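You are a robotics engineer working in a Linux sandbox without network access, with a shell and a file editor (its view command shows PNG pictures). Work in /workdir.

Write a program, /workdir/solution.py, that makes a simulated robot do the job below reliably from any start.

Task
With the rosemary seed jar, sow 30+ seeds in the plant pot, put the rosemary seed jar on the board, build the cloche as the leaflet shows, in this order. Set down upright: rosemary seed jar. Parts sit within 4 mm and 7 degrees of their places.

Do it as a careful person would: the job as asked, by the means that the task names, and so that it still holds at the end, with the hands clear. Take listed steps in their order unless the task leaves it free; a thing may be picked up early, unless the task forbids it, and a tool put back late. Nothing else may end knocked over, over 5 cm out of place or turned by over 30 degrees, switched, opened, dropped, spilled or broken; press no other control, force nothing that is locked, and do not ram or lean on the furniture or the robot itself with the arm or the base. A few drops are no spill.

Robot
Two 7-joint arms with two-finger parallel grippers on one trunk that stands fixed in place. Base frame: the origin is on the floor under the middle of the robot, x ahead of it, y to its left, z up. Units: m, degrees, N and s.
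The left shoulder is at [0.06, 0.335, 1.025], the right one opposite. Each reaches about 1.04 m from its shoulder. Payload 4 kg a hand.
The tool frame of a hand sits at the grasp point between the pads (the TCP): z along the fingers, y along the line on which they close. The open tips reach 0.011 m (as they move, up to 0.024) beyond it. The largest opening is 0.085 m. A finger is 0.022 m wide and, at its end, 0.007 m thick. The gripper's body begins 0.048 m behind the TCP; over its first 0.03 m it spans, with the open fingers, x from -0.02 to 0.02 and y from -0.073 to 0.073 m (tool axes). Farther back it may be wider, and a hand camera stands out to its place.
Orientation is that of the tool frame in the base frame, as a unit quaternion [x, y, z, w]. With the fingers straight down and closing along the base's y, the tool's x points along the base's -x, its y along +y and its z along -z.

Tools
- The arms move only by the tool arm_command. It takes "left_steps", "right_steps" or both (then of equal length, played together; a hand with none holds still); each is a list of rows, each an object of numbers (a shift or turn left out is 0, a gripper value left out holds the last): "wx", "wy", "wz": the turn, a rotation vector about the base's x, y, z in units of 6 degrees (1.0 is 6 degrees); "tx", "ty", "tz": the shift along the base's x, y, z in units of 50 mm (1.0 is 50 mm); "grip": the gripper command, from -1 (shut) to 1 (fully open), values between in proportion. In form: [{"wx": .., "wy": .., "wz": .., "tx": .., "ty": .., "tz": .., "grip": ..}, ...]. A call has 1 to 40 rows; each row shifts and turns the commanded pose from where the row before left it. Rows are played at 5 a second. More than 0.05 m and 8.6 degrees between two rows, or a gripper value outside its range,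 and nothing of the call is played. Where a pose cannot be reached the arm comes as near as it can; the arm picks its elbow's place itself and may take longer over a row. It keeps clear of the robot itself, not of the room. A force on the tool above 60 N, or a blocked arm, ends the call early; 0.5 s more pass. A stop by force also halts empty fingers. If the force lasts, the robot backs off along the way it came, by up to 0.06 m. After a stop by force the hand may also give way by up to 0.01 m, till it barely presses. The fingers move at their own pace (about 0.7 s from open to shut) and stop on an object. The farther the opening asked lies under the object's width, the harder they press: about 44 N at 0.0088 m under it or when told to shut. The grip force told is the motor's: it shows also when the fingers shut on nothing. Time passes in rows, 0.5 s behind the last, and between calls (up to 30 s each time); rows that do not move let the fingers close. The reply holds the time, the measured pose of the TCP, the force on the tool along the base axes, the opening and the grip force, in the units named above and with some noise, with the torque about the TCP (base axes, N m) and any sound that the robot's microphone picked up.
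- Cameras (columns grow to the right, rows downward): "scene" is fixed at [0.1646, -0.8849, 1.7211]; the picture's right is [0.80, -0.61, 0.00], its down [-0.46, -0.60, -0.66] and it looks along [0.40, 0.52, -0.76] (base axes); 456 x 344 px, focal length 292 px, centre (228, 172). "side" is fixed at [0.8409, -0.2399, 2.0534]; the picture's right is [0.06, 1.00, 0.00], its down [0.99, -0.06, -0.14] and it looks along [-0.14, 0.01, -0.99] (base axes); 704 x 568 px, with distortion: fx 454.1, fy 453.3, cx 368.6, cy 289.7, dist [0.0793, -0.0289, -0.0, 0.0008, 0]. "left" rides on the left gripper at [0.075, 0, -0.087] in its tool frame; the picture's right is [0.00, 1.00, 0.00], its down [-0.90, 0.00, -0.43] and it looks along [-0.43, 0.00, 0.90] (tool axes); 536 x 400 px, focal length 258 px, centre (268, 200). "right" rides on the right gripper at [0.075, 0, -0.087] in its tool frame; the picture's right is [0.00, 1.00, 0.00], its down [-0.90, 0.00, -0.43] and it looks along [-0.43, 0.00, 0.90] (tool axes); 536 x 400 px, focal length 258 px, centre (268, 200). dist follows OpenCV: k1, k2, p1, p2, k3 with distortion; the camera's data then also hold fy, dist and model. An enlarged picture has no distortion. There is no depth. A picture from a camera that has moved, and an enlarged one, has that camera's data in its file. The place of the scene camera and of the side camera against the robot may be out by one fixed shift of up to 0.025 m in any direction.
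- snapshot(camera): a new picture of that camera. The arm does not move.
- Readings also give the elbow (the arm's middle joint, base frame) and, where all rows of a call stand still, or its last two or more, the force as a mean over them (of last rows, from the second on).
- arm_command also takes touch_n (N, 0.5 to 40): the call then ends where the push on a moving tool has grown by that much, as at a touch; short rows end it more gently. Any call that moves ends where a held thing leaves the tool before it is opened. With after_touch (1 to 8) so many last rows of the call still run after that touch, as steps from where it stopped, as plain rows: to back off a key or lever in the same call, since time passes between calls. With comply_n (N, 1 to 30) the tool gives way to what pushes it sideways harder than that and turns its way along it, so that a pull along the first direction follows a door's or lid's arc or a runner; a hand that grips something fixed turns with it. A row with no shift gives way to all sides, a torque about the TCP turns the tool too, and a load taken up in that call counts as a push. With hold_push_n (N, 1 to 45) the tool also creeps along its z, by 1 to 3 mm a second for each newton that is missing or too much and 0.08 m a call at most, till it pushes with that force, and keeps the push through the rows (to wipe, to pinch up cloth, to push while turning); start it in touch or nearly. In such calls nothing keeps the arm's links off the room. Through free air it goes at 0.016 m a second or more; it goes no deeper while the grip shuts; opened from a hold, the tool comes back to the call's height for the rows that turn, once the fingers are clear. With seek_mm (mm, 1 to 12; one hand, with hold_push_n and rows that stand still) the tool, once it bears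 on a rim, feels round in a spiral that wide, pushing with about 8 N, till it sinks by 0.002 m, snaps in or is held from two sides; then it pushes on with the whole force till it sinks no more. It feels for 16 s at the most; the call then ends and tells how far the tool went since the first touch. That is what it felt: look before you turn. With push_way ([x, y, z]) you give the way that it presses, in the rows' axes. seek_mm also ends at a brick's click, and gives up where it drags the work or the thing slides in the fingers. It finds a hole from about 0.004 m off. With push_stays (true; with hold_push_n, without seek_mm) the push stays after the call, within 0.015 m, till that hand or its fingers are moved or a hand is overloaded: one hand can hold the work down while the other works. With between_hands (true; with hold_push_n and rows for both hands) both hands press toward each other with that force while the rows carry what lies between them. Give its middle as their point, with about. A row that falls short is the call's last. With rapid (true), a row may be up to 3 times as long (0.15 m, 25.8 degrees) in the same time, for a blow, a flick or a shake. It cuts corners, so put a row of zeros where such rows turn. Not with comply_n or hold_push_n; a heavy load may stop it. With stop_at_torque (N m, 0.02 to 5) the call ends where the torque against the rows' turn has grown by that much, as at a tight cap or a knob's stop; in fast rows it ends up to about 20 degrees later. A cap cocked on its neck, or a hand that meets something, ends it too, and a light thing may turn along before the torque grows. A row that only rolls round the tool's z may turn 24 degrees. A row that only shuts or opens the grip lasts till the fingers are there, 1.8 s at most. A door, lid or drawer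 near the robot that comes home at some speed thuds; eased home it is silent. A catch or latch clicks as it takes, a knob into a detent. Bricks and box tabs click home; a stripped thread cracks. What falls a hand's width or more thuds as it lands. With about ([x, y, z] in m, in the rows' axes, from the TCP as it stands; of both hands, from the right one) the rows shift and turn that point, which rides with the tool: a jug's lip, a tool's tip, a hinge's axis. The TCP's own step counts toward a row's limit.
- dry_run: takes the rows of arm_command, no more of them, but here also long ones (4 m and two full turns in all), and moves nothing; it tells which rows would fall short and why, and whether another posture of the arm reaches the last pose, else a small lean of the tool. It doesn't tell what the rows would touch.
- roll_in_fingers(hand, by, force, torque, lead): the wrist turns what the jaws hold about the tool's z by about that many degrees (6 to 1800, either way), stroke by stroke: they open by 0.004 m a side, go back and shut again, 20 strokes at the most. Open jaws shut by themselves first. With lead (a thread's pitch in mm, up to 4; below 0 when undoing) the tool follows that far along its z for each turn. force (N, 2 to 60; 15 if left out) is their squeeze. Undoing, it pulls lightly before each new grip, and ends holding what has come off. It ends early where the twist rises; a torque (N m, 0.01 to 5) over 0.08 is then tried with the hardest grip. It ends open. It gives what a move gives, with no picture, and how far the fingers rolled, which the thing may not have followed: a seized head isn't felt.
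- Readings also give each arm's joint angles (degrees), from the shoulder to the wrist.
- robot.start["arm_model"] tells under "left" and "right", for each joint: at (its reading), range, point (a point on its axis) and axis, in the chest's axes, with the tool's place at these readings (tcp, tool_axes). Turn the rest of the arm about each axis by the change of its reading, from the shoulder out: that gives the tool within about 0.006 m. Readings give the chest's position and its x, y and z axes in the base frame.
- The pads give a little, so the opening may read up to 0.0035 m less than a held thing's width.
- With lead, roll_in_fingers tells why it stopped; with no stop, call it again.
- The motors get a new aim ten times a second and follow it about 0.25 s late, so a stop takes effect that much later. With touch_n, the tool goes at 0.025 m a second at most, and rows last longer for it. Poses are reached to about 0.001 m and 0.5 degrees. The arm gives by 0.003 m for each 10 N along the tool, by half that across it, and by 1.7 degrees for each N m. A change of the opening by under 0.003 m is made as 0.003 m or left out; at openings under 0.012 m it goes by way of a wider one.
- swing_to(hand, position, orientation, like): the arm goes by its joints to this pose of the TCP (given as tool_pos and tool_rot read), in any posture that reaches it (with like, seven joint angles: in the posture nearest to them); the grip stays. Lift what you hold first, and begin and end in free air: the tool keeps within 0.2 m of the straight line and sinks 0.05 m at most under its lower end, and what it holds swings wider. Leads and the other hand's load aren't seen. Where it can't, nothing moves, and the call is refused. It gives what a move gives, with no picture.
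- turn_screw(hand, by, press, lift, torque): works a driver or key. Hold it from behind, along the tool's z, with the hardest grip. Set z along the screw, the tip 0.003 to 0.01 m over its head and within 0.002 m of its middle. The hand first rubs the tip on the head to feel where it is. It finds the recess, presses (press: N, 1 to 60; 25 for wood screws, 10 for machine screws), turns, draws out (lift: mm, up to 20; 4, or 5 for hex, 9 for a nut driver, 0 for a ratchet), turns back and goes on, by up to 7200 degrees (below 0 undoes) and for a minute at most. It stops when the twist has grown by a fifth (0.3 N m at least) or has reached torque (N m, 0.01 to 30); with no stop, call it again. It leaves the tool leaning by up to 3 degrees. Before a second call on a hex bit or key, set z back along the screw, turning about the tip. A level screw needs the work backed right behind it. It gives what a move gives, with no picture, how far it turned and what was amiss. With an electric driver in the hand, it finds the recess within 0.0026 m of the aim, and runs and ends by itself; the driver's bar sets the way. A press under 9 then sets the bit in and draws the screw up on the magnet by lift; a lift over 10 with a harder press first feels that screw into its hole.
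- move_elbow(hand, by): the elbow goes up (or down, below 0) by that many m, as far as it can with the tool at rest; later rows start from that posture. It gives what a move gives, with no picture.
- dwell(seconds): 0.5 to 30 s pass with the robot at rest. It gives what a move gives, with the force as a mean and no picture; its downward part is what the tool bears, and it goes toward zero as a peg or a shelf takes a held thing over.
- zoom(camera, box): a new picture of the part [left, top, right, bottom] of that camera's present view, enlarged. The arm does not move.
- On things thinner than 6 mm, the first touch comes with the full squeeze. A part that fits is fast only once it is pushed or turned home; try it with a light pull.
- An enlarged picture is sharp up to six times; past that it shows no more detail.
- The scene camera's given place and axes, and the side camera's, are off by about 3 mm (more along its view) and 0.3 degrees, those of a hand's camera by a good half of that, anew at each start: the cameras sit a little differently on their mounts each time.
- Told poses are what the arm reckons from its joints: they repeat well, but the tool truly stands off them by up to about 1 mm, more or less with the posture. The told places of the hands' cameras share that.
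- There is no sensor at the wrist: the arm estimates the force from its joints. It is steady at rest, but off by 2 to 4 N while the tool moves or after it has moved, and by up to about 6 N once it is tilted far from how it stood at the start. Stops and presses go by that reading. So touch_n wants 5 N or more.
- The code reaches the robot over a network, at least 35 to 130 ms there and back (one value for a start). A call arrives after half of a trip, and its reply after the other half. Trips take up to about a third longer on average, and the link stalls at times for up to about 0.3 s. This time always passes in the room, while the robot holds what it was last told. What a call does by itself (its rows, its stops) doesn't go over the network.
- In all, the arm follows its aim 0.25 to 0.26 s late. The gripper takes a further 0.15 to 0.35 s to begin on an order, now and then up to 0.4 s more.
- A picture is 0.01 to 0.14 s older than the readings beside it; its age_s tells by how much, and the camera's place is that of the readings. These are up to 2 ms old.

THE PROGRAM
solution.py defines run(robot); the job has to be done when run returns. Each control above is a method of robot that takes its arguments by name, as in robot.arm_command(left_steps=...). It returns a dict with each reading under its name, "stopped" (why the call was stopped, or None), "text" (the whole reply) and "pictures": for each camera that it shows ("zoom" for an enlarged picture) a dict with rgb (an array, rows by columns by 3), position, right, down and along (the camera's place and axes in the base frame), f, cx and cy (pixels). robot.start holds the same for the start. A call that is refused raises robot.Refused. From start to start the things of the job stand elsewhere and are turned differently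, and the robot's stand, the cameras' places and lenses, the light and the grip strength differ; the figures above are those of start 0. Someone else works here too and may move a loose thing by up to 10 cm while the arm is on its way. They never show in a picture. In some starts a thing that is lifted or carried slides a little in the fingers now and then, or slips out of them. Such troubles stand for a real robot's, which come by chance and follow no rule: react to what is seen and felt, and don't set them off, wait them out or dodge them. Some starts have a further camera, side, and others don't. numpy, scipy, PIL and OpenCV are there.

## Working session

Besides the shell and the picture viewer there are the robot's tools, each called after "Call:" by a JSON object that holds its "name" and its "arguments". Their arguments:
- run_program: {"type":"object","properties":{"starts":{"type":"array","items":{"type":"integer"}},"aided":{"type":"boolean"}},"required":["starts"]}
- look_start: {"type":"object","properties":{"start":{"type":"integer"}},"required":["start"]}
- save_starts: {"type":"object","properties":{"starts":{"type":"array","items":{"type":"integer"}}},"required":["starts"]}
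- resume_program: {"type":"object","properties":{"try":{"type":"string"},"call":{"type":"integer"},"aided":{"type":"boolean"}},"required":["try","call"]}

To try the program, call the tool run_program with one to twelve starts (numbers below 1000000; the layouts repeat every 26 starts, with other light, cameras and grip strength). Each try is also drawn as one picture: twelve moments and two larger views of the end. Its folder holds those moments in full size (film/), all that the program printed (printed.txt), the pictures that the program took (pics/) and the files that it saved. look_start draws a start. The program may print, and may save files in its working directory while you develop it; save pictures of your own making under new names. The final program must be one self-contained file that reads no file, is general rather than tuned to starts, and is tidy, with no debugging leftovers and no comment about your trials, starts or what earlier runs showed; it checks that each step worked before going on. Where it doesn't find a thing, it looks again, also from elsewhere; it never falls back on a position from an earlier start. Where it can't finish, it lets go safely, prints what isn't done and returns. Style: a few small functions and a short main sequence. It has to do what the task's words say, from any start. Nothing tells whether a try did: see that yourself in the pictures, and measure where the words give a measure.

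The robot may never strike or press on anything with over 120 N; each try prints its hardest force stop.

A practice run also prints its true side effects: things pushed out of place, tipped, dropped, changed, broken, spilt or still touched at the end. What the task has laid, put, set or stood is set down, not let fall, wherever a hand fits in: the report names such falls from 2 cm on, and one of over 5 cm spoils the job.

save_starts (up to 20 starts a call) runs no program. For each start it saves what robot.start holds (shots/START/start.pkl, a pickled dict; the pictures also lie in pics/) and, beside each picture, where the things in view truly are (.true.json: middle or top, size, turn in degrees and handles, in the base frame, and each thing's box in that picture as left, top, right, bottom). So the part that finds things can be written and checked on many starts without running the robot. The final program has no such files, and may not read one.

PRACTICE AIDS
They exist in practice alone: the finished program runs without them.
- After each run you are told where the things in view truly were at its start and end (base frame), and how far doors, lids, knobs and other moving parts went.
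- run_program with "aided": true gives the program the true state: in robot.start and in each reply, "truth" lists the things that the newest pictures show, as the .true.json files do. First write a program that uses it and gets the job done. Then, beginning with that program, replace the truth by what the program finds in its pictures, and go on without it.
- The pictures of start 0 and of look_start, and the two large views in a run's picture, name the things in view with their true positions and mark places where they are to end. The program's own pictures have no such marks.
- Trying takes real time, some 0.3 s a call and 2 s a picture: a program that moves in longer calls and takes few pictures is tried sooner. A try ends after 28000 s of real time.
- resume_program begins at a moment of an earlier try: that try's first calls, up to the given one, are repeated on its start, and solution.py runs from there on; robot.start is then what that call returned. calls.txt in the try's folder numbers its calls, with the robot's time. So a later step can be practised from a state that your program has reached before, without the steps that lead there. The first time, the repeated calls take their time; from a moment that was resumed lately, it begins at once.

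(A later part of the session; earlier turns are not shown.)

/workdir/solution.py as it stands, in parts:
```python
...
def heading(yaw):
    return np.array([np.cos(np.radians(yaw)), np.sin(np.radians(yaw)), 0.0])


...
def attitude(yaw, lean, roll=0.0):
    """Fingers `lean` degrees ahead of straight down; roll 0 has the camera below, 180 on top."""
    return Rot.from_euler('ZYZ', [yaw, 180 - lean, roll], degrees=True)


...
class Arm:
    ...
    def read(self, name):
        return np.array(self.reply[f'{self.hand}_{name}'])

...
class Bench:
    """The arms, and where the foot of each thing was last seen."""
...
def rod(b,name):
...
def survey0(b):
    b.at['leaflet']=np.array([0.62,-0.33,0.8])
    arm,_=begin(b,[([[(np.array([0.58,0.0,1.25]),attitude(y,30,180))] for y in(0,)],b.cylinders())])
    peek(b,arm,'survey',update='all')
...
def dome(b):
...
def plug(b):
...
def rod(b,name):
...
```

```bash
cd /workdir; cat src/d_paths.py src/x_aided.py; echo ------; tail -n 80 solution.py
```

```text
# ---------------------------------------------------------------- the bench and the ways over it

JAR_GRIP, POT_GRIP, DOME_GRIP, PLUG_GRIP = 0.048, 0.038, 0.184, 0.033
SOCKET_RADIUS, SOCKET_TOP, POT_SEAT = 0.0585, 0.031, 0.027
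JAR_LEAN, POT_LEAN = 70, 70
YAWS = range(-60, 61, 12)


class Bench:
    """The arms, and where the foot of each thing was last seen."""

    def __init__(self, robot):
        self.robot = robot
        self.arms = [Arm(robot, 'left'), Arm(robot, 'right')]
        self.at = {}
        self.yaw = 0.0

    def cylinders(self, *left_out):
        rows = [(*p[:2], radius, p[2] + top) for name, p in self.at.items() if name not in left_out
                for radius, top in SHAPES.get(name, [])]
        if 'holder' in self.at:
            rows += [(*(self.at['holder'] + s * 0.048 * heading(self.yaw + 90))[:2], 0.028, BOARD + 0.03) for s in (1, -1)]
        x, y = self.at['leaflet'][:2]
        rows += [(x + dx, y - dy, 0.05, 1.07) for dx in (-0.06, 0, 0.06) for dy in (0.05, 0.15, 0.25, 0.35)]
        rows += [(0, 0, 0.05, 2.0)] + [(0.06, y, 0.12, 0.89) for y in (-0.35, -0.12, 0.12, 0.35)]
        return np.array(rows)

    def height_over(self, name, start, end):
        """Lowest height of a thing's foot that clears all that stands between two places."""
        cylinders = self.cylinders(name)
        line = np.linspace(start[:2], end[:2], 40)
        gaps = np.linalg.norm(line[:, None] - cylinders[:, :2], axis=-1).min(0) - cylinders[:, 2]
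        return cylinders[gaps < SHAPES[name][0][0] + 0.02, 3].max(initial=BOARD) + 0.015

    def socket(self, name):
        way = heading(self.yaw) * (1 if name == 'thermometer' else -1)
        return self.at['dish'] + SOCKET_RADIUS * way + SOCKET_TOP * Z

    def free_spots(self):
        """The places on the board with most room around them."""
        cylinders = self.cylinders('jar')
        spots = np.array([self.at['dish'] + u * heading(self.yaw) + v * heading(self.yaw + 90)
                          for u in np.arange(-0.24, 0.245, 0.015) for v in np.arange(-0.06, 0.065, 0.02)])
        room = (np.linalg.norm(spots[:, None, :2] - cylinders[:, :2], axis=-1) - cylinders[:, 2]).min(1)
        return spots[room > 0.75 * room.max()]


def fetch_path(grasp, rot, back):
    """From high up to a stand-off, on to the grasp and a little up."""
    near = grasp - back * rot.apply(Z)
    return [(at_height(near, HIGH), rot), (near, rot), (grasp, rot), (grasp + 0.03 * Z, rot)]


def carry_path(start, start_rot, end, rot, height, back):
    """Up, across, down, and back along the fingers."""
    away = end - back * rot.apply(Z)
    return [(at_height(start, height), start_rot), (at_height(end, height), rot), (end, rot),
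            (away, rot), (at_height(away, HIGH), rot)]


def pour_path(pot, yaw, way):
    """The jar's mouth stays over the pot's middle and sinks while the hand rolls."""
    mouth, path = attitude(0, JAR_LEAN, 180).inv().apply((0.086 - JAR_GRIP) * Z), []
    for roll in np.linspace(0, 160, 11):
        rot = attitude(yaw, np.interp(roll, (0, 90, 160), (JAR_LEAN, 76, 93)), 180 + way * roll)
        above = np.interp(roll, (0, 90, 125, 150), (0.13, 0.09, 0.062, 0.052))
        path.append((pot + (0.085 + above) * Z - rot.apply(mouth), rot))
    return path


import pickle, time
NAMES={'rosemary seed jar':'jar','plant pot':'pot','cloche dish':'dish','plant stake':'stake','stem thermometer':'thermometer','clear dome':'dome','vent plug':'plug','stake holder':'holder','cloche leaflet':'leaflet'}
COUNT=[0]
def proj(c,P):
    d=np.asarray(P)-c['position']; z=d@c['along']
    return np.stack([c['cx']+c['f']*(d@c['right'])/z,c['cy']+c['f']*(d@c['down'])/z],-1)
def keep(arm,pic,tag,truth):
    COUNT[0]+=1; n=f'{COUNT[0]:03d}_{tag}'
    cv2.imwrite(n+'.png',pic['rgb'][:,:,::-1]); pickle.dump(dict(pic,truth=truth,hand=arm.hand,tcp=arm.pos,quat=arm.rot.as_quat(),width=arm.read('width')),open(n+'.pkl','wb'))
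def peek(b,arm,tag,P=None,size=0.1,update=(),show=()):
    r=b.robot.snapshot(camera=arm.hand); c=r['pictures'][arm.hand]
    T={NAMES[t['name']]:t for t in r['truth'] if t['name'] in NAMES}
    keep(arm,c,tag,T)
    for n in T:
        p=np.r_[T[n]['centre'][:2],T[n]['foot_top_z'][0]]
        if n=='leaflet': p=p+[0,0.215,0]
        if update=='all' or n in update:
            if n in b.at and apart(p,b.at[n])>0.003: print('   changed',n,b.at[n].round(3),'->',p)
            b.at[n]=p
            if n=='dish': b.yaw=T[n]['yaw']
        if n in show: print('   T',tag,n,T[n]['centre'],'yaw',T[n]['yaw'],'tilt',T[n]['tilt'],T[n]['foot_top_z'])
    if P is not None:
        u=proj(c,P); s=min(200,max(34,size/2*c['f']/((np.array(P)-c['position'])@c['along'])))
        u=np.clip(u,[s*1.34,s],[536-s*1.34,400-s])
        z=b.robot.zoom(camera=arm.hand,box=[int(x) for x in(u[0]-s*1.34,u[1]-s,u[0]+s*1.34,u[1]+s)])['pictures']['zoom']; keep(arm,z,tag+'z',T)
    return T
def say(arm,tag):
    r=arm.reply;h=arm.hand; print(tag,h,'t',r['t'],r[h+'_tool_pos'],'F',r[h+'_wrist_force'],'w',r[h+'_width'],r[h+'_finger_force'],'q',r[h+'_joint angles'],'el',r[h+'_elbow'],r['stopped'])
    for l in r['text'].split('\n'):
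        if not l.startswith(('t:','left_','right_','chest','left joints','right joints','truth')): print('   >>',l[:300])
def desc(r):
    e=r.as_euler('ZYZ',degrees=True); return f'yaw {e[0]:.0f} lean {180-e[1]:.0f} roll {e[2]:.0f}'
def rise(arm):
    if arm.pos[2]<HIGH-0.02: arm.move(at_height(arm.pos,HIGH))
def park(b,arm):
    p=np.array([0.30,0.58*arm.side,1.22])
    if np.linalg.norm(arm.pos-p)>0.02:
        rise(arm); c,q,path=best_way(arm,[([[(p,attitude(y*arm.side,20,r))] for y in(0,40) for r in(0,180)],b.cylinders())],True); arm.swing(*path[0],q); say(arm,'park')
def begin(b,legs,arms=None):
    t=time.process_time(); arms=arms or b.arms
    ways=[best_way(a,legs,True) for a in arms]; k=int(np.argmin([w[0] for w in ways])); arm=arms[k]; c,q,path=ways[k]
    print('PLAN',[round(w[0],1) for w in ways],arm.hand,desc(path[0][1]),np.degrees(q).round(),'cpu %.1f'%(time.process_time()-t))
    park(b,b.arms[arm.side>0]); rise(arm); arm.swing(*path[0],q); say(arm,'swung')
    return arm,path
def onward(arm,legs):
    c,q,path=best_way(arm,legs,False); print('PLAN on',round(c,1),desc(path[-1][1])); return path
def survey(b):
    b.at['leaflet']=np.array([0.62,-0.33,0.8])
    arm,_=begin(b,[([[(np.array([0.58,0.0,1.2]),attitude(y,45,180))] for y in(-20,0,20)],b.cylinders())])
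    peek(b,arm,'survey',update='all',show=NAMES.values())
    for x,y in itertools.product((0.62,0.87),(-0.25,0.05,0.35)): peek(b,arm,'tile',np.array([x,y,0.83]),0.34)
def approach(b,arm,name,path,size,up):
    old=b.at[name].copy(); arm.follow(path[1:2]); say(arm,'near')
    peek(b,arm,name+'_near',b.at[name]+up*Z,size,update=[name]); shift=b.at[name]-old
    if np.linalg.norm(shift)>0.01: return None
    arm.move((path[1][0]+2*path[2][0])/3+shift,path[2][1],step=0.015); peek(b,arm,name+'_close',b.at[name]+up*Z,size,update=[name]); shift=b.at[name]-old
    if np.linalg.norm(shift)>0.01: arm.move(*path[1]); return None
    arm.move(path[2][0]+shift,path[2][1],step=0.008); say(arm,'at'); return path[2][0]+shift
def fetch(b,name,legs,opening,closed,size,up):
    for k in range(3):
        arm,path=begin(b,legs()); arm.grip(opening); g=approach(b,arm,name,path,size,up)
        if g is not None: break
    arm.grip(closed); say(arm,'grip'); peek(b,arm,name+'_grip',show=[name])
    return arm,g
def jar_legs(b,start=None):
    g=b.at['jar']+JAR_GRIP*Z; pot=b.at['pot']; top=max(1.02,b.height_over('jar',g,pot)+JAR_GRIP+0.02)
    fetches=[fetch_path(g,attitude(y,JAR_LEAN,180),0.09)[:3]+[(at_height(g,top),attitude(y,JAR_LEAN,180))] for y in YAWS]
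    pours=[[(at_height(p[0][0],top),p[0][1])]+p+p[-2::-1] for p in [pour_path(pot,y,w) for y in YAWS for w in(1,-1)]]
    sets=[carry_path(s,attitude(y,JAR_LEAN,180),s,attitude(y,JAR_LEAN,180),1.0,0.06)[1:] for y in YAWS[2:-2] for s in b.free_spots()+JAR_GRIP*Z]
    return [(fetches,b.cylinders('jar')),(pours,b.cylinders('jar','pot')),(sets,b.cylinders('jar'))],top
def sow(b):
    arm,g=fetch(b,'jar',lambda:jar_legs(b)[0],0.085,0.034,0.12,0.05)
    legs,top=jar_legs(b); arm.move(g+0.02*Z,step=0.01); peek(b,arm,'jar_up',show=['jar']); arm.move(at_height(g,top))
    path=onward(arm,legs[1:]); old=b.at['pot'].copy(); arm.follow(path[:1]); say(arm,'over'); peek(b,arm,'over',update=['pot'],show=['jar'])
    path=[(p+b.at['pot']-old,r) for p,r in path]
    arm.follow(path[1:9]); say(arm,'roll'); peek(b,arm,'pour1'); arm.follow(path[9:12],turn=3); say(arm,'poured'); b.robot.dwell(seconds=1); peek(b,arm,'pour2',show=['jar'])
    arm.follow(path[12:],turn=8); say(arm,'back'); peek(b,arm,'pourback',show=['jar'])
    path=onward(arm,legs[2:]); arm.follow(path[:1]); peek(b,arm,'jar_over'); arm.move(path[1][0]+0.008*Z); arm.move(path[1][0]-0.004*Z,step=0.002,touch_n=6); say(arm,'down'); print(path[1][0]); peek(b,arm,'jar_down',show=['jar'])
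    arm.grip(0.085); arm.follow(path[2:3],step=0.015); peek(b,arm,'jar_set',path[1][0],0.12,update=['jar'],show=['jar']); rise(arm)
def pot_legs(b):
    pot=b.at['pot']; seat=b.at['dish']+POT_SEAT*Z; top=b.height_over('pot',pot,seat)+POT_GRIP
    grasp=lambda p,y:p+POT_GRIP*Z-0.004*heading(y)
    fetches=[fetch_path(grasp(pot,y),attitude(y,POT_LEAN,180),0.09)[:3]+[(at_height(grasp(pot,y),top),attitude(y,POT_LEAN,180))] for y in YAWS]
    sets=[carry_path(pot,None,grasp(seat,y),attitude(y,POT_LEAN,180),top,0.07)[1:] for y in YAWS]
    return [(fetches,b.cylinders('pot')),(sets,b.cylinders('pot'))],top
def pot(b):
    arm,g=fetch(b,'pot',lambda:pot_legs(b)[0],0.085,0.0765,0.16,0.06)
    legs,top=pot_legs(b); arm.move(at_height(g,top),step=0.008); say(arm,'lift'); peek(b,arm,'pot_up',show=['pot'])
    path=onward(arm,legs[1:]); arm.follow(path[:1],step=0.015,turn=3); say(arm,'over'); T=peek(b,arm,'pot_over',show=['pot'])
    end=path[1][0]+at_height(b.at['dish']-T['pot']['centre'],0)
    arm.move(end+0.008*Z,step=0.006); arm.move(end-0.006*Z,step=0.0015,touch_n=5); say(arm,'down'); print(end); peek(b,arm,'pot_down',show=['pot','dish'])
    arm.grip(0.085); arm.follow(path[2:3],step=0.012); peek(b,arm,'pot_set',b.at['dish']+0.06*Z,0.22,update=['pot','dish'],show=['pot','dish']); rise(arm)
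def rod_legs(b,name,foot):
    yaw=(b.yaw+180)%180-90; sock=b.socket(name); fetches=[];sets=[]
    for lean in (35,):
        rot=attitude(yaw,lean); off=0.115*Z-rot.apply([0.002,0,0.0115])
        g=foot+off; end=sock-0.015*Z+off
        fetches.append(fetch_path(g,rot,0.06)[:3]+carry_path(g,rot,end,rot,0.935+off[2],0.05))
    return [(fetches,b.cylinders(name))],off
def rod(b,name):
    foot=at_height(b.at['holder']+heading(b.yaw+90)*(0.047 if name=='thermometer' else -0.047),0.812)
    legs,off=rod_legs(b,name,foot); arm,path=begin(b,legs); arm.grip(0.03)
    arm.follow(path[1:2]); peek(b,arm,name+'_near',foot+0.07*Z,0.12,show=[name])
    arm.move(*path[2],step=0.01); peek(b,arm,name+'_at',foot+0.03*Z,0.05); arm.grip(0.0); say(arm,'grip'); peek(b,arm,name+'_grip',foot+0.03*Z,0.05,show=[name,'holder'])
    arm.move(path[2][0]+0.04*Z,step=0.008); say(arm,'lift'); peek(b,arm,name+'_up',foot+0.035*Z,0.05,show=[name,'holder'])
    sock=b.socket(name); arm.follow(path[3:5]); arm.move(sock+0.012*Z+off); say(arm,'over'); T=peek(b,arm,name+'_over',sock+0.005*Z,0.05,show=[name])
    arm.move(sock+0.002*Z+off,step=0.004); say(arm,'over'); T=peek(b,arm,name+'_over2',sock,0.04,show=[name]); print(sock)
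    arm.move(sock-0.015*Z+off,step=0.002,touch_n=6); say(arm,'in');  T=peek(b,arm,name+'_in',sock,0.04,show=[name])
    return arm,path
def survey0(b):
    b.at['leaflet']=np.array([0.62,-0.33,0.8])
    arm,_=begin(b,[([[(np.array([0.58,0.0,1.25]),attitude(y,30,180))] for y in(0,)],b.cylinders())])
    peek(b,arm,'survey',update='all')
def err(arm,tag,lever):
    e=(arm.pos+arm.rot.apply(lever))-(arm.aim[0]+arm.aim[1].apply(lever)); print('  ',tag,'tcp',((arm.pos-arm.aim[0])*1000).round(1),'tip',(e*1000).round(1),'F',arm.read('wrist_force'))
def dome(b):
    g=b.at['dome']+DOME_GRIP*Z; end=b.at['dish']+(0.004+DOME_GRIP)*Z
    def legs():
        g=b.at['dome']+DOME_GRIP*Z
        f=[fetch_path(g-0.004*heading(y),attitude(y,40),0.07)[:3]+[(at_height(g,0.945+DOME_GRIP),attitude(y,40))] for y in YAWS]
        s=[carry_path(g,None,end-0.004*heading(y),attitude(y,40),0.945+DOME_GRIP,0.06)[1:] for y in YAWS]
        return [(f,b.cylinders('dome')),(s,b.cylinders('dome'))]
    arm,g=fetch(b,'dome',legs,0.085,0.033,0.12,0.17)
    arm.shift(0.02*Z,step=0.008); say(arm,'lift'); peek(b,arm,'dome_up',show=['dome']); arm.move(at_height(g,0.945+DOME_GRIP))
    path=onward(arm,legs()[1:]); arm.follow(path[:1],step=0.02); say(arm,'over'); T=peek(b,arm,'dome_over',b.at['dish']+0.05*Z,0.25,show=['dome','dish'])
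    end=path[1][0]+at_height(b.at['dish']-T['dome']['centre'],0)
    arm.move(end+0.025*Z,step=0.015); say(arm,'low'); peek(b,arm,'dome_low',b.at['dish']+0.02*Z,0.18,show=['dome'])
    arm.move(end-0.01*Z,step=0.003,touch_n=6); say(arm,'down'); peek(b,arm,'dome_down',b.at['dish']+0.02*Z,0.18,show=['dome','dish'])
    arm.grip(0.085); arm.follow(path[2:3],step=0.015); peek(b,arm,'dome_set',b.at['dish']+0.1*Z,0.3,update=['dome'],show=['dome','dish']); rise(arm)
def plug(b):
    def legs():
        g=b.at['plug']+PLUG_GRIP*Z; end=b.at['dome']+(0.186+PLUG_GRIP)*Z
        f=[fetch_path(g-0.006*heading(y),attitude(y,40),0.07)[:3]+[(at_height(g,1.06),attitude(y,40))] for y in YAWS]
        s=[carry_path(g,None,end-0.006*heading(y),attitude(y,40),1.06,0.05)[1:] for y in YAWS]
        return [(f,b.cylinders('plug')),(s,b.cylinders('plug'))]
    arm,g=fetch(b,'plug',legs,0.06,0.030,0.08,0.02)
    arm.shift(0.02*Z,step=0.008); say(arm,'lift'); peek(b,arm,'plug_up',b.at['plug']+0.03*Z,0.07,show=['plug']); arm.move(at_height(g,1.06))
    path=onward(arm,legs()[1:]); arm.follow(path[:1]); say(arm,'over'); T=peek(b,arm,'plug_over',b.at['dome']+0.195*Z,0.08,show=['plug','dome'])
    end=path[1][0]+at_height(b.at['dome']-T['plug']['centre'],0)
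    arm.move(end+0.004*Z,step=0.008); say(arm,'low'); peek(b,arm,'plug_low',b.at['dome']+0.19*Z,0.06,show=['plug'])
    for n in(6,12,20):
        arm.move(end-0.022*Z,step=0.002,touch_n=n); say(arm,'down'); peek(b,arm,'plug_down',b.at['dome']+0.19*Z,0.06,show=['plug','dome'])
    arm.grip(0.06); arm.follow(path[2:3],step=0.015); peek(b,arm,'plug_set',b.at['dome']+0.19*Z,0.08,show=['plug','dome']); rise(arm)
------
    pot=b.at['pot']; seat=b.at['dish']+POT_SEAT*Z; top=b.height_over('pot',pot,seat)+POT_GRIP
    grasp=lambda p,y:p+POT_GRIP*Z-0.004*heading(y)
    fetches=[fetch_path(grasp(pot,y),attitude(y,POT_LEAN,180),0.09)[:3]+[(at_height(grasp(pot,y),top),attitude(y,POT_LEAN,180))] for y in YAWS]
    sets=[carry_path(pot,None,grasp(seat,y),attitude(y,POT_LEAN,180),top,0.07)[1:] for y in YAWS]
    return [(fetches,b.cylinders('pot')),(sets,b.cylinders('pot'))],top
def pot(b):
    arm,g=fetch(b,'pot',lambda:pot_legs(b)[0],0.085,0.0765,0.16,0.06)
    legs,top=pot_legs(b); arm.move(at_height(g,top),step=0.008); say(arm,'lift'); peek(b,arm,'pot_up',show=['pot'])
    path=onward(arm,legs[1:]); arm.follow(path[:1],step=0.015,turn=3); say(arm,'over'); T=peek(b,arm,'pot_over',show=['pot'])
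    end=path[1][0]+at_height(b.at['dish']-T['pot']['centre'],0)
    arm.move(end+0.008*Z,step=0.006); arm.move(end-0.006*Z,step=0.0015,touch_n=5); say(arm,'down'); print(end); peek(b,arm,'pot_down',show=['pot','dish'])
    arm.grip(0.085); arm.follow(path[2:3],step=0.012); peek(b,arm,'pot_set',b.at['dish']+0.06*Z,0.22,update=['pot','dish'],show=['pot','dish']); rise(arm)
def rod_legs(b,name,foot):
    yaw=(b.yaw+180)%180-90; sock=b.socket(name); fetches=[];sets=[]
    for lean in (35,):
        rot=attitude(yaw,lean); off=0.115*Z-rot.apply([0.002,0,0.0115])
        g=foot+off; end=sock-0.015*Z+off
        fetches.append(fetch_path(g,rot,0.06)[:3]+carry_path(g,rot,end,rot,0.935+off[2],0.05))
    return [(fetches,b.cylinders(name))],off
def rod(b,name):
    foot=at_height(b.at['holder']+heading(b.yaw+90)*(0.047 if name=='thermometer' else -0.047),0.812)
    legs,off=rod_legs(b,name,foot); arm,path=begin(b,legs); arm.grip(0.03)
    arm.follow(path[1:2]); peek(b,arm,name+'_near',foot+0.07*Z,0.12,show=[name])
    arm.move(*path[2],step=0.01); peek(b,arm,name+'_at',foot+0.03*Z,0.05); arm.grip(0.0); say(arm,'grip'); peek(b,arm,name+'_grip',foot+0.03*Z,0.05,show=[name,'holder'])
    arm.move(path[2][0]+0.04*Z,step=0.008); say(arm,'lift'); peek(b,arm,name+'_up',foot+0.035*Z,0.05,show=[name,'holder'])
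    sock=b.socket(name); arm.follow(path[3:5]); arm.move(sock+0.012*Z+off); say(arm,'over'); T=peek(b,arm,name+'_over',sock+0.005*Z,0.05,show=[name])
    arm.move(sock+0.002*Z+off,step=0.004); say(arm,'over'); T=peek(b,arm,name+'_over2',sock,0.04,show=[name]); print(sock)
    arm.move(sock-0.015*Z+off,step=0.002,touch_n=6); say(arm,'in');  T=peek(b,arm,name+'_in',sock,0.04,show=[name])
    return arm,path
def survey0(b):
    b.at['leaflet']=np.array([0.62,-0.33,0.8])
    arm,_=begin(b,[([[(np.array([0.58,0.0,1.25]),attitude(y,30,180))] for y in(0,)],b.cylinders())])
    peek(b,arm,'survey',update='all')
def err(arm,tag,lever):
    e=(arm.pos+arm.rot.apply(lever))-(arm.aim[0]+arm.aim[1].apply(lever)); print('  ',tag,'tcp',((arm.pos-arm.aim[0])*1000).round(1),'tip',(e*1000).round(1),'F',arm.read('wrist_force'))
def dome(b):
    g=b.at['dome']+DOME_GRIP*Z; end=b.at['dish']+(0.004+DOME_GRIP)*Z
    def legs():
        g=b.at['dome']+DOME_GRIP*Z
        f=[fetch_path(g-0.004*heading(y),attitude(y,40),0.07)[:3]+[(at_height(g,0.945+DOME_GRIP),attitude(y,40))] for y in YAWS]
        s=[carry_path(g,None,end-0.004*heading(y),attitude(y,40),0.945+DOME_GRIP,0.06)[1:] for y in YAWS]
        return [(f,b.cylinders('dome')),(s,b.cylinders('dome'))]
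    arm,g=fetch(b,'dome',legs,0.085,0.033,0.12,0.17)
    arm.shift(0.02*Z,step=0.008); say(arm,'lift'); peek(b,arm,'dome_up',show=['dome']); arm.move(at_height(g,0.945+DOME_GRIP))
    path=onward(arm,legs()[1:]); arm.follow(path[:1],step=0.02); say(arm,'over'); T=peek(b,arm,'dome_over',b.at['dish']+0.05*Z,0.25,show=['dome','dish'])
    end=path[1][0]+at_height(b.at['dish']-T['dome']['centre'],0)
    arm.move(end+0.025*Z,step=0.015); say(arm,'low'); peek(b,arm,'dome_low',b.at['dish']+0.02*Z,0.18,show=['dome'])
    arm.move(end-0.01*Z,step=0.003,touch_n=6); say(arm,'down'); peek(b,arm,'dome_down',b.at['dish']+0.02*Z,0.18,show=['dome','dish'])
    arm.grip(0.085); arm.follow(path[2:3],step=0.015); peek(b,arm,'dome_set',b.at['dish']+0.1*Z,0.3,update=['dome'],show=['dome','dish']); rise(arm)
def plug(b):
    def legs():
        g=b.at['plug']+PLUG_GRIP*Z; end=b.at['dome']+(0.186+PLUG_GRIP)*Z
        f=[fetch_path(g-0.006*heading(y),attitude(y,40),0.07)[:3]+[(at_height(g,1.06),attitude(y,40))] for y in YAWS]
        s=[carry_path(g,None,end-0.006*heading(y),attitude(y,40),1.06,0.05)[1:] for y in YAWS]
        return [(f,b.cylinders('plug')),(s,b.cylinders('plug'))]
    arm,g=fetch(b,'plug',legs,0.06,0.030,0.08,0.02)
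    arm.shift(0.02*Z,step=0.008); say(arm,'lift'); peek(b,arm,'plug_up',b.at['plug']+0.03*Z,0.07,show=['plug']); arm.move(at_height(g,1.06))
    path=onward(arm,legs()[1:]); arm.follow(path[:1]); say(arm,'over'); T=peek(b,arm,'plug_over',b.at['dome']+0.195*Z,0.08,show=['plug','dome'])
    end=path[1][0]+at_height(b.at['dome']-T['plug']['centre'],0)
    arm.move(end+0.004*Z,step=0.008); say(arm,'low'); peek(b,arm,'plug_low',b.at['dome']+0.19*Z,0.06,show=['plug'])
    for n in(6,12,20):
        arm.move(end-0.022*Z,step=0.002,touch_n=n); say(arm,'down'); peek(b,arm,'plug_down',b.at['dome']+0.19*Z,0.06,show=['plug','dome'])
    arm.grip(0.06); arm.follow(path[2:3],step=0.015); peek(b,arm,'plug_set',b.at['dome']+0.19*Z,0.08,show=['plug','dome']); rise(arm)
def rod(b,name):
    foot=at_height(b.at['holder']+heading(b.yaw+90)*(0.047 if name=='thermometer' else -0.047),0.812)
    legs,off=rod_legs(b,name,foot); arm,path=begin(b,legs); arm.grip(0.035); lever=path[0][1].inv().apply(-off)
    arm.follow(path[1:2]); peek(b,arm,name+'_near',foot+0.07*Z,0.12,show=[name])
    arm.move(*path[2],step=0.01); err(arm,'at',lever); peek(b,arm,name+'_at',foot+0.03*Z,0.05); arm.grip(0.0); say(arm,'grip'); peek(b,arm,name+'_grip',foot+0.03*Z,0.05,show=[name,'holder'])
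    arm.move(path[2][0]+0.04*Z,step=0.008); err(arm,'lift',lever); peek(b,arm,name+'_up',foot+0.035*Z,0.05,show=[name,'holder'])
    sock=b.socket(name); arm.follow(path[3:5]); arm.move(sock+0.012*Z+off); err(arm,'over',lever); arm.wait(0.5); err(arm,'w',lever); arm.wait(1.5); err(arm,'w',lever)
    T=peek(b,arm,name+'_over',sock+0.005*Z,0.05,show=[name])
    if name=='stake':
        for d in([0,0,-3],[0.3,0,0],[0.3,0,0],[0,0.3,0],[0,0.3,0],[0,-0.6,0],[-0.6,0,0],[0,0,-2],[0,0,-2],[0,0,2],[0,0,-2]):
            arm.shift(np.array(d)/1000); err(arm,str(d),lever); arm.wait(0.5); err(arm,'    w',lever)
    arm.move(sock+0.003*Z+off+at_height(sock-T[name]['centre'],0),step=0.004); T=peek(b,arm,name+'_over2',sock,0.04,show=[name]); print(sock)
    arm.send([{}]*3,hold_push_n=10,seek_mm=3,push_way=[0,0,-1]); arm.aim=arm.pos,arm.rot; say(arm,'seek');  T=peek(b,arm,name+'_in',sock,0.04,show=[name,'dish'])
    arm.grip(0.02); peek(b,arm,name+'_open',show=[name]); arm.shift(0.04*Z); peek(b,arm,name+'_set',sock+0.05*Z,0.14,update=[name],show=[name,'dish']); rise(arm)
def run(robot):
    b=Bench(robot); survey0(b)
    rod(b,'stake'); rod(b,'thermometer'); dome(b); plug(b)
```

```bash
cd /workdir; cat build.sh; cat mont.py; cat show.sh; cat meas.py; cat w/world.py
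```

```text
cd /workdir; cat src/a_base.py src/b_arm.py src/d_paths.py src/x_aided.py > solution.py; cat >> solution.py
import sys,cv2,numpy as np
def mont(files,out,cols=3,w=None,labels=None):
    ims=[cv2.imread(f) if isinstance(f,str) else f for f in files]
    if w: ims=[cv2.resize(i,(w,int(i.shape[0]*w/i.shape[1])),interpolation=cv2.INTER_AREA if w<i.shape[1] else cv2.INTER_CUBIC) for i in ims]
    H=max(i.shape[0] for i in ims);W=max(i.shape[1] for i in ims)
    rows=(len(ims)+cols-1)//cols
    M=np.zeros((rows*H,cols*W,3),np.uint8)
    for k,i in enumerate(ims):
        r,c=divmod(k,cols);M[r*H:r*H+i.shape[0],c*W:c*W+i.shape[1]]=i
        if labels: cv2.putText(M,str(labels[k]),(c*W+4,r*H+16),0,0.55,(0,255,255),2)
    cv2.imwrite(out,M)
if __name__=='__main__':
    out=sys.argv[1];cols=int(sys.argv[2]);w=int(sys.argv[3]) or None
    fs=sys.argv[4:]
    mont(fs,out,cols,w,[f.split('/')[-1][:-4] if 'shots' not in f else f.split('/')[1] for f in fs])
D=${1:-$(ls -d runs/* | tail -1)}; echo $D; cat $D/printed.txt | sed 's/ q \[.*\] el \[[^]]*\]//; s/; the commanded pose is now the measured one//' | grep -v '^   >> stopped\|^STOP' | cut -c1-200
import numpy as np,pickle,cv2
from scipy.optimize import least_squares
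from scipy.ndimage import map_coordinates,gaussian_filter
from lib0 import *
def L(n,run='004_start1'): return pickle.load(open(f'runs/{run}/{n}.pkl','rb'))
def ray(c,u):
    d=c['along']+c['right']*(u[0]-c['cx'])/c['f']+c['down']*(u[1]-c['cy'])/c['f']; return d/np.linalg.norm(d)
def onz(c,u,z):
    d=ray(c,u); return c['position']+d*(z-c['position'][2])/d[2]
def onplane(c,u,p,n):
    d=ray(c,u); return c['position']+d*((np.array(p)-c['position'])@n)/(d@n)
def tri(obs):
    A=np.zeros((3,3));b=np.zeros(3)
    for c,u in obs:
        d=ray(c,u);M=np.eye(3)-np.outer(d,d);A+=M;b+=M@c['position']
    return np.linalg.solve(A,b)
def circ(x,y,z,r,n=90):
    a=np.linspace(0,2*np.pi,n,endpoint=False); return np.c_[x+r*np.cos(a),y+r*np.sin(a),np.full(n,z)]
def draw(c,curves,k=2):
    im=cv2.resize(c['rgb'][:,:,::-1],None,fx=k,fy=k,interpolation=cv2.INTER_CUBIC).copy()
    for P in curves:
        for u in proj(c,P): cv2.circle(im,(int(round(u[0]*k*4)),int(round(u[1]*k*4))),4,(0,0,255),-1,cv2.LINE_AA,2)
    return im
def grid(c,k=2,step=20):
    im=cv2.resize(c['rgb'][:,:,::-1],None,fx=k,fy=k,interpolation=cv2.INTER_CUBIC).copy()
    return im
def corr(c,k):
    c=dict(c); B=np.c_[c['right'],c['down'],c['along']]
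    c['position']=c['position']+B@k[:3]; B=B@Rot.from_rotvec(k[3:6]).as_matrix()
    c['right'],c['down'],c['along']=B.T; return c
def edges(c,P,T,w):
    if 'sm' not in c: c['sm']=np.sqrt(gaussian_filter(c['rgb'].astype(float),(0.8,0.8,0)))
    u=proj(c,P); t=proj(c,P+1e-4*T)-u; t/=np.linalg.norm(t,axis=1)[:,None]+1e-12; n=np.c_[-t[:,1],t[:,0]]
    s=np.arange(-w-1,w+1.01,0.5)
    prof=0
    for dt in(-2,-1,0,1,2):
        q=u[:,None]+s[None,:,None]*n[:,None]+dt*t[:,None]-0.5
        prof=prof+np.stack([map_coordinates(c['sm'][:,:,k],[q[...,1],q[...,0]],order=1,mode='nearest') for k in range(3)],-1)/5
    g=np.linalg.norm(prof[:,2:]-prof[:,:-2],axis=-1); s=s[1:-1]
    i=np.argmax((g*np.exp(-0.5*(s/w)**2))[:,1:-1],1)+1; r=np.arange(len(i))
    a,b,cc=g[r,i-1],g[r,i],g[r,i+1]
    off=s[i]+0.5*np.clip(0.5*(a-cc)/np.minimum(a-2*b+cc,-1e-9),-1,1)
    H,W=c['rgb'].shape[:2]
    ok=(b>=a)&(b>=cc)&(b>0.25)&(u[:,0]>3)&(u[:,0]<W-3)&(u[:,1]>3)&(u[:,1]<H-3)
    return u+off[:,None]*n,n,ok
def ring(x,y,z,r,n=90):
    a=np.linspace(0,2*np.pi,n,endpoint=False); return np.c_[x+r*np.cos(a),y+r*np.sin(a),np.full(n,z)],np.c_[-np.sin(a),np.cos(a),0*a]
def seg(a,b,n=8):
    a,b=np.array(a),np.array(b); s=np.linspace(0.15,0.85,n)[:,None]; return a+s*(b-a),np.tile((b-a)/np.linalg.norm(b-a),(n,1))
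def fit(model,p0,pics,camidx,ws=(6,4,3,2,2),prior=None,ncam=0,sig=(0.002,0.003)):
    p=np.r_[p0,np.zeros(6*ncam)]; m=len(p0)
    def cam(p,j): return corr(pics[j],p[m+6*camidx[j]:m+6*camidx[j]+6]) if ncam else pics[j]
    def pts(p,j):
        cs=model(p[:m],cam(p,j)); return np.vstack([a for a,b in cs]),np.vstack([b for a,b in cs])
    for w in ws:
        E=[edges(cam(p,j),*pts(p,j),w) for j in range(len(pics))]
        def res(p):
            r=[(((proj(cam(p,j),pts(p,j)[0])-e)*n).sum(1))[ok] for j,(e,n,ok) in enumerate(E)]
            r.append(p[m:]/np.tile([sig[0]]*3+[sig[1]]*3,ncam))
            if prior: r.append(prior(p[:m]))
            return np.concatenate(r)
        o=least_squares(res,p,loss='cauchy',f_scale=max(0.5,w/4),x_scale=1e-3); p=o.x
    print('med',np.median(abs(o.fun)),len(o.fun))
    return p,[draw(cam(p,j),[pts(p,j)[0]]) for j in range(len(pics))]
def sil(c,x,y,z0,r0,z1,r1,n=20):
    d=c['position']-[x,y,0]; D=np.hypot(d[0],d[1]); k=(r1-r0)/(z1-z0); rc=r0+k*(d[2]-z0)
    a0=np.arctan2(d[1],d[0]); da=np.arccos(np.clip(rc/D,-1,1)); out=[]
    for a in(a0+da,a0-da):
        e=np.array([np.cos(a),np.sin(a),0]); out.append(seg(np.array([x,y,z0])+r0*e,np.array([x,y,z1])+r1*e,n))
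    return out
def arc(c,x,y,z,r,half=75,n=30,far=False):
    d=c['position']-[x,y,0]; a=np.arctan2(d[1],d[0])+np.radians(np.linspace(-half,half,n))+np.pi*far
    return np.c_[x+r*np.cos(a),y+r*np.sin(a),np.full(n,z)],np.c_[-np.sin(a),np.cos(a),0*a]
def torus(c,x,y,z,R,r,n=60,sign=1):
    P,T=ring(x,y,z,R,n); v=P-c['position']; N=np.cross(T,v); N/=np.linalg.norm(N,axis=1)[:,None]
    cen=np.array([x,y,z])-c['position']; s=np.sign(np.mean(np.sum(N*(P-[x,y,z]),1)))
    return P+sign*s*r*N,T
import json,pickle,glob,numpy as np
NAMES={'rosemary seed jar':'jar','plant pot':'pot','cloche dish':'dish','plant stake':'stake','stem thermometer':'thermometer','clear dome':'dome','vent plug':'plug','stake holder':'holder','cloche leaflet':'leaflet'}
def layout(s):
    T={}
    for f in glob.glob(f'/workdir/shots/{s}/pics/*.true.json'):
        for t in json.load(open(f))['things']: T[t['name']]=t
    d=pickle.load(open(f'/workdir/shots/{s}/start.pkl','rb'))
    W={NAMES[n]:np.r_[t['centre'][:2],t['foot_top_z'][0]] for n,t in T.items() if n in NAMES}
    return d,W,T['cloche dish']['yaw'],T
class R:
    def __init__(s,d): s.start=d
```

View /workdir/start0/pics/000_scene.png

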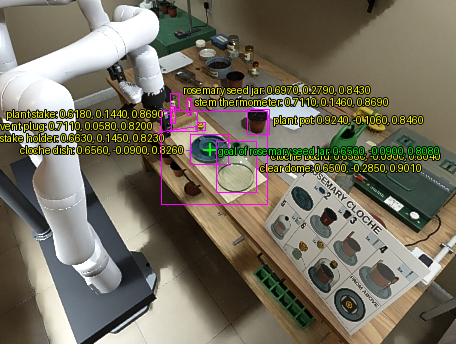

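View /workdir/start0/pics/000_side.png

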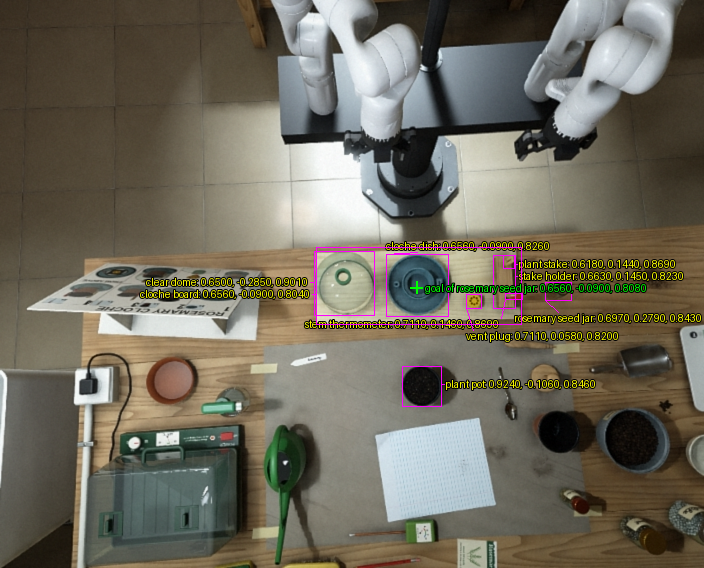

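```bash
cd /workdir; python - <<'E'
s=open('solution.py').read()
s=s.replace("    b=Bench(robot); survey0(b)\n","    b=Bench(robot); survey0(b)\n    b.at.setdefault('holder',b.at['dish']-0.235*heading(b.yaw))\n    print(b.at)\n")
s=s.replace("    rod(b,'stake'); rod(b,'thermometer'); dome(b); plug(b)","""    for f in (lambda:rod(b,'stake'),lambda:rod(b,'thermometer'),lambda:dome(b),lambda:plug(b)):
        try: f()
        except Exception:
            import traceback; print(traceback.format_exc())""")
s=s.replace("np.array([0.58,0.0,1.25]),attitude(y,30,180)","np.array([0.50,0.0,1.25]),attitude(y,33,180)")
open('solution.py','w').write(s)
E
tail -n 12 solution.py
```

```text
            arm.shift(np.array(d)/1000); err(arm,str(d),lever); arm.wait(0.5); err(arm,'    w',lever)
    arm.move(sock+0.003*Z+off+at_height(sock-T[name]['centre'],0),step=0.004); T=peek(b,arm,name+'_over2',sock,0.04,show=[name]); print(sock)
    arm.send([{}]*3,hold_push_n=10,seek_mm=3,push_way=[0,0,-1]); arm.aim=arm.pos,arm.rot; say(arm,'seek');  T=peek(b,arm,name+'_in',sock,0.04,show=[name,'dish'])
    arm.grip(0.02); peek(b,arm,name+'_open',show=[name]); arm.shift(0.04*Z); peek(b,arm,name+'_set',sock+0.05*Z,0.14,update=[name],show=[name,'dish']); rise(arm)
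def run(robot):
    b=Bench(robot); survey0(b)
    b.at.setdefault('holder',b.at['dish']-0.235*heading(b.yaw))
    print(b.at)
    for f in (lambda:rod(b,'stake'),lambda:rod(b,'thermometer'),lambda:dome(b),lambda:plug(b)):
        try: f()
        except Exception:
            import traceback; print(traceback.format_exc())
```

Call:
{"name": "run_program", "arguments": {"starts": [1], "aided": true}}

```text
start 1: the program ran to its end; ended at 226 s after 156 calls; force stops 0; side effects: none; picture: runs/016_start1/film.png
truly, at the start (base frame, m): rosemary seed jar middle [0.695, 0.283, 0.843], turned -87.0 degrees; plant pot middle [0.911, 0.024, 0.846], turned 121.0 degrees; board top [0.668, -0.042, 0.808], turned -89.0 degrees; cloche dish middle [0.668, -0.042, 0.826], turned -89.0 degrees; plant stake middle [0.621, 0.19, 0.869], turned -89.0 degrees; stem thermometer middle [0.714, 0.196, 0.869], turned -89.0 degrees; clear dome middle [0.67, -0.237, 0.901], turned -89.0 degrees; vent plug middle [0.717, 0.108, 0.82], turned -89.0 degrees; stake holder middle [0.666, 0.193, 0.823], turned -89.0 degrees
truly, at the end (base frame, m): rosemary seed jar middle [0.695, 0.283, 0.843], turned -87.0 degrees; plant pot middle [0.911, 0.024, 0.846], turned 121.0 degrees; board top [0.668, -0.042, 0.808], turned -89.0 degrees; cloche dish middle [0.669, -0.043, 0.826], turned -89.0 degrees; plant stake middle [0.668, 0.015, 0.872], turned -89.0 degrees; stem thermometer middle [0.671, -0.1, 0.872], turned -104.0 degrees; clear dome middle [0.668, -0.042, 0.908], turned -54.0 degrees; vent plug middle [0.669, -0.042, 1.003], turned -78.0 degrees; cloche board middle [0.668, -0.042, 0.804], turned -89.0 degrees; stake holder middle [0.666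, 0.193, 0.823], turned -90.0 degrees
truly, parts that move: label drawer slides from 0 (shut) to 300 (open) mm: 0 at the start, 0 to 0 on the way, 0 at the end; seed drawer slides from 0 (shut) to 300 (open) mm: 0 at the start, 0 to 0 on the way, 0 at the end; mister nozzle turns from 0 (shut) to 90 (open) degrees: 90 at the start, 90 to 90 on the way, 90 at the end; mister trigger turns from 0 (shut) to 20 (open) degrees: -0 at the start, -0 to -0 on the way, -0 at the end
left t 206.4 [0.7135, 0.1128, 0.8617] F [1.8, 0.6, -1.2] w 0.0376 32.5 q [22.1, 51.7, 32.1, 82.5, -79.6, 56.5, -73.0] el [0.3699, 0.2111, 1.2831] None
   T plug_up plug [0.717, 0.108, 0.84] yaw -90.0 tilt 0 [0.828, 0.853]
PLAN on 0.0 yaw -48 lean 40 roll 0
over left t 210.7 [0.6642, -0.0378, 1.0603] F [1.6, 0.6, -0.4] w 0.0376 32.3 q [50.7, 35.9, 46.7, 76.6, -60.2, 52.2, -121.5] el [0.2238, 0.1411, 1.3631] None
   T plug_over dome [0.668, -0.042, 0.908] yaw -53.0 tilt 0 [0.815, 1.001]
   T plug_over plug [0.668, -0.042, 1.039] yaw -78.0 tilt 0 [1.026, 1.052]
low left t 212.2 [0.6644, -0.037, 1.038] F [1.1, 0.8, 1.5] w 0.0376 32.1 q [50.1, 36.7, 45.0, 79.1, -62.2, 49.5, -118.5] el [0.229, 0.1391, 1.3589] None
   T plug_low plug [0.668, -0.042, 1.017] yaw -78.0 tilt 0 [1.004, 1.029]
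down left t 214.9 [0.664, -0.0373, 1.0284] F [1.5, 0.1, 2.6] w 0.0376 32.3 q [49.8, 37.0, 44.2, 80.2, -63.1, 48.3, -117.1] el [0.2311, 0.138, 1.3582] stopped in row 9 (left hand): the force on the tool changed by as much as was asked; the commanded pose now lies on the row's line, as far along as the tool got
   >> stopped in row 9 (left hand): the force on the tool changed by as much as was asked; the commanded pose now lies on the row's line, as far along as the tool got
   T plug_down dome [0.668, -0.042, 0.908] yaw -53.0 tilt 0 [0.815, 1.001]
   T plug_down plug [0.668, -0.042, 1.007] yaw -78.0 tilt 0 [0.995, 1.02]
down left t 217.9 [0.6647, -0.0373, 1.0249] F [1.8, 0.2, 1.9] w 0.0376 32.3 q [49.5, 37.0, 43.4, 80.9, -63.7, 47.2, -116.1] el [0.232, 0.1388, 1.3581] stopped in row 9 (left hand): the force on the tool changed by as much as was asked; the commanded pose now lies on the row's line, as far along as the tool got
   >> stopped in row 9 (left hand): the force on the tool changed by as much as was asked; the commanded pose now lies on the row's line, as far along as the tool got
   T plug_down dome [0.668, -0.042, 0.908] yaw -53.0 tilt 0 [0.815, 1.001]
   T plug_down plug [0.669, -0.042, 1.004] yaw -78.0 tilt 1 [0.991, 1.016]
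down left t 220.2 [0.6644, -0.0372, 1.0246] F [0.1, 0.8, 15.2] w 0.0376 32.0 q [49.4, 36.8, 42.9, 81.6, -64.4, 46.4, -115.2] el [0.232, 0.1409, 1.359] None
   T plug_down dome [0.668, -0.042, 0.908] yaw -54.0 tilt 0 [0.815, 1.001]
   T plug_down plug [0.669, -0.042, 1.003] yaw -78.0 tilt 1 [0.99, 1.016]
   T plug_set dome [0.668, -0.042, 0.908] yaw -54.0 tilt 0 [0.815, 1.001]
   T plug_set plug [0.669, -0.042, 1.003] yaw -78.0 tilt 1 [0.99, 1.016]
```

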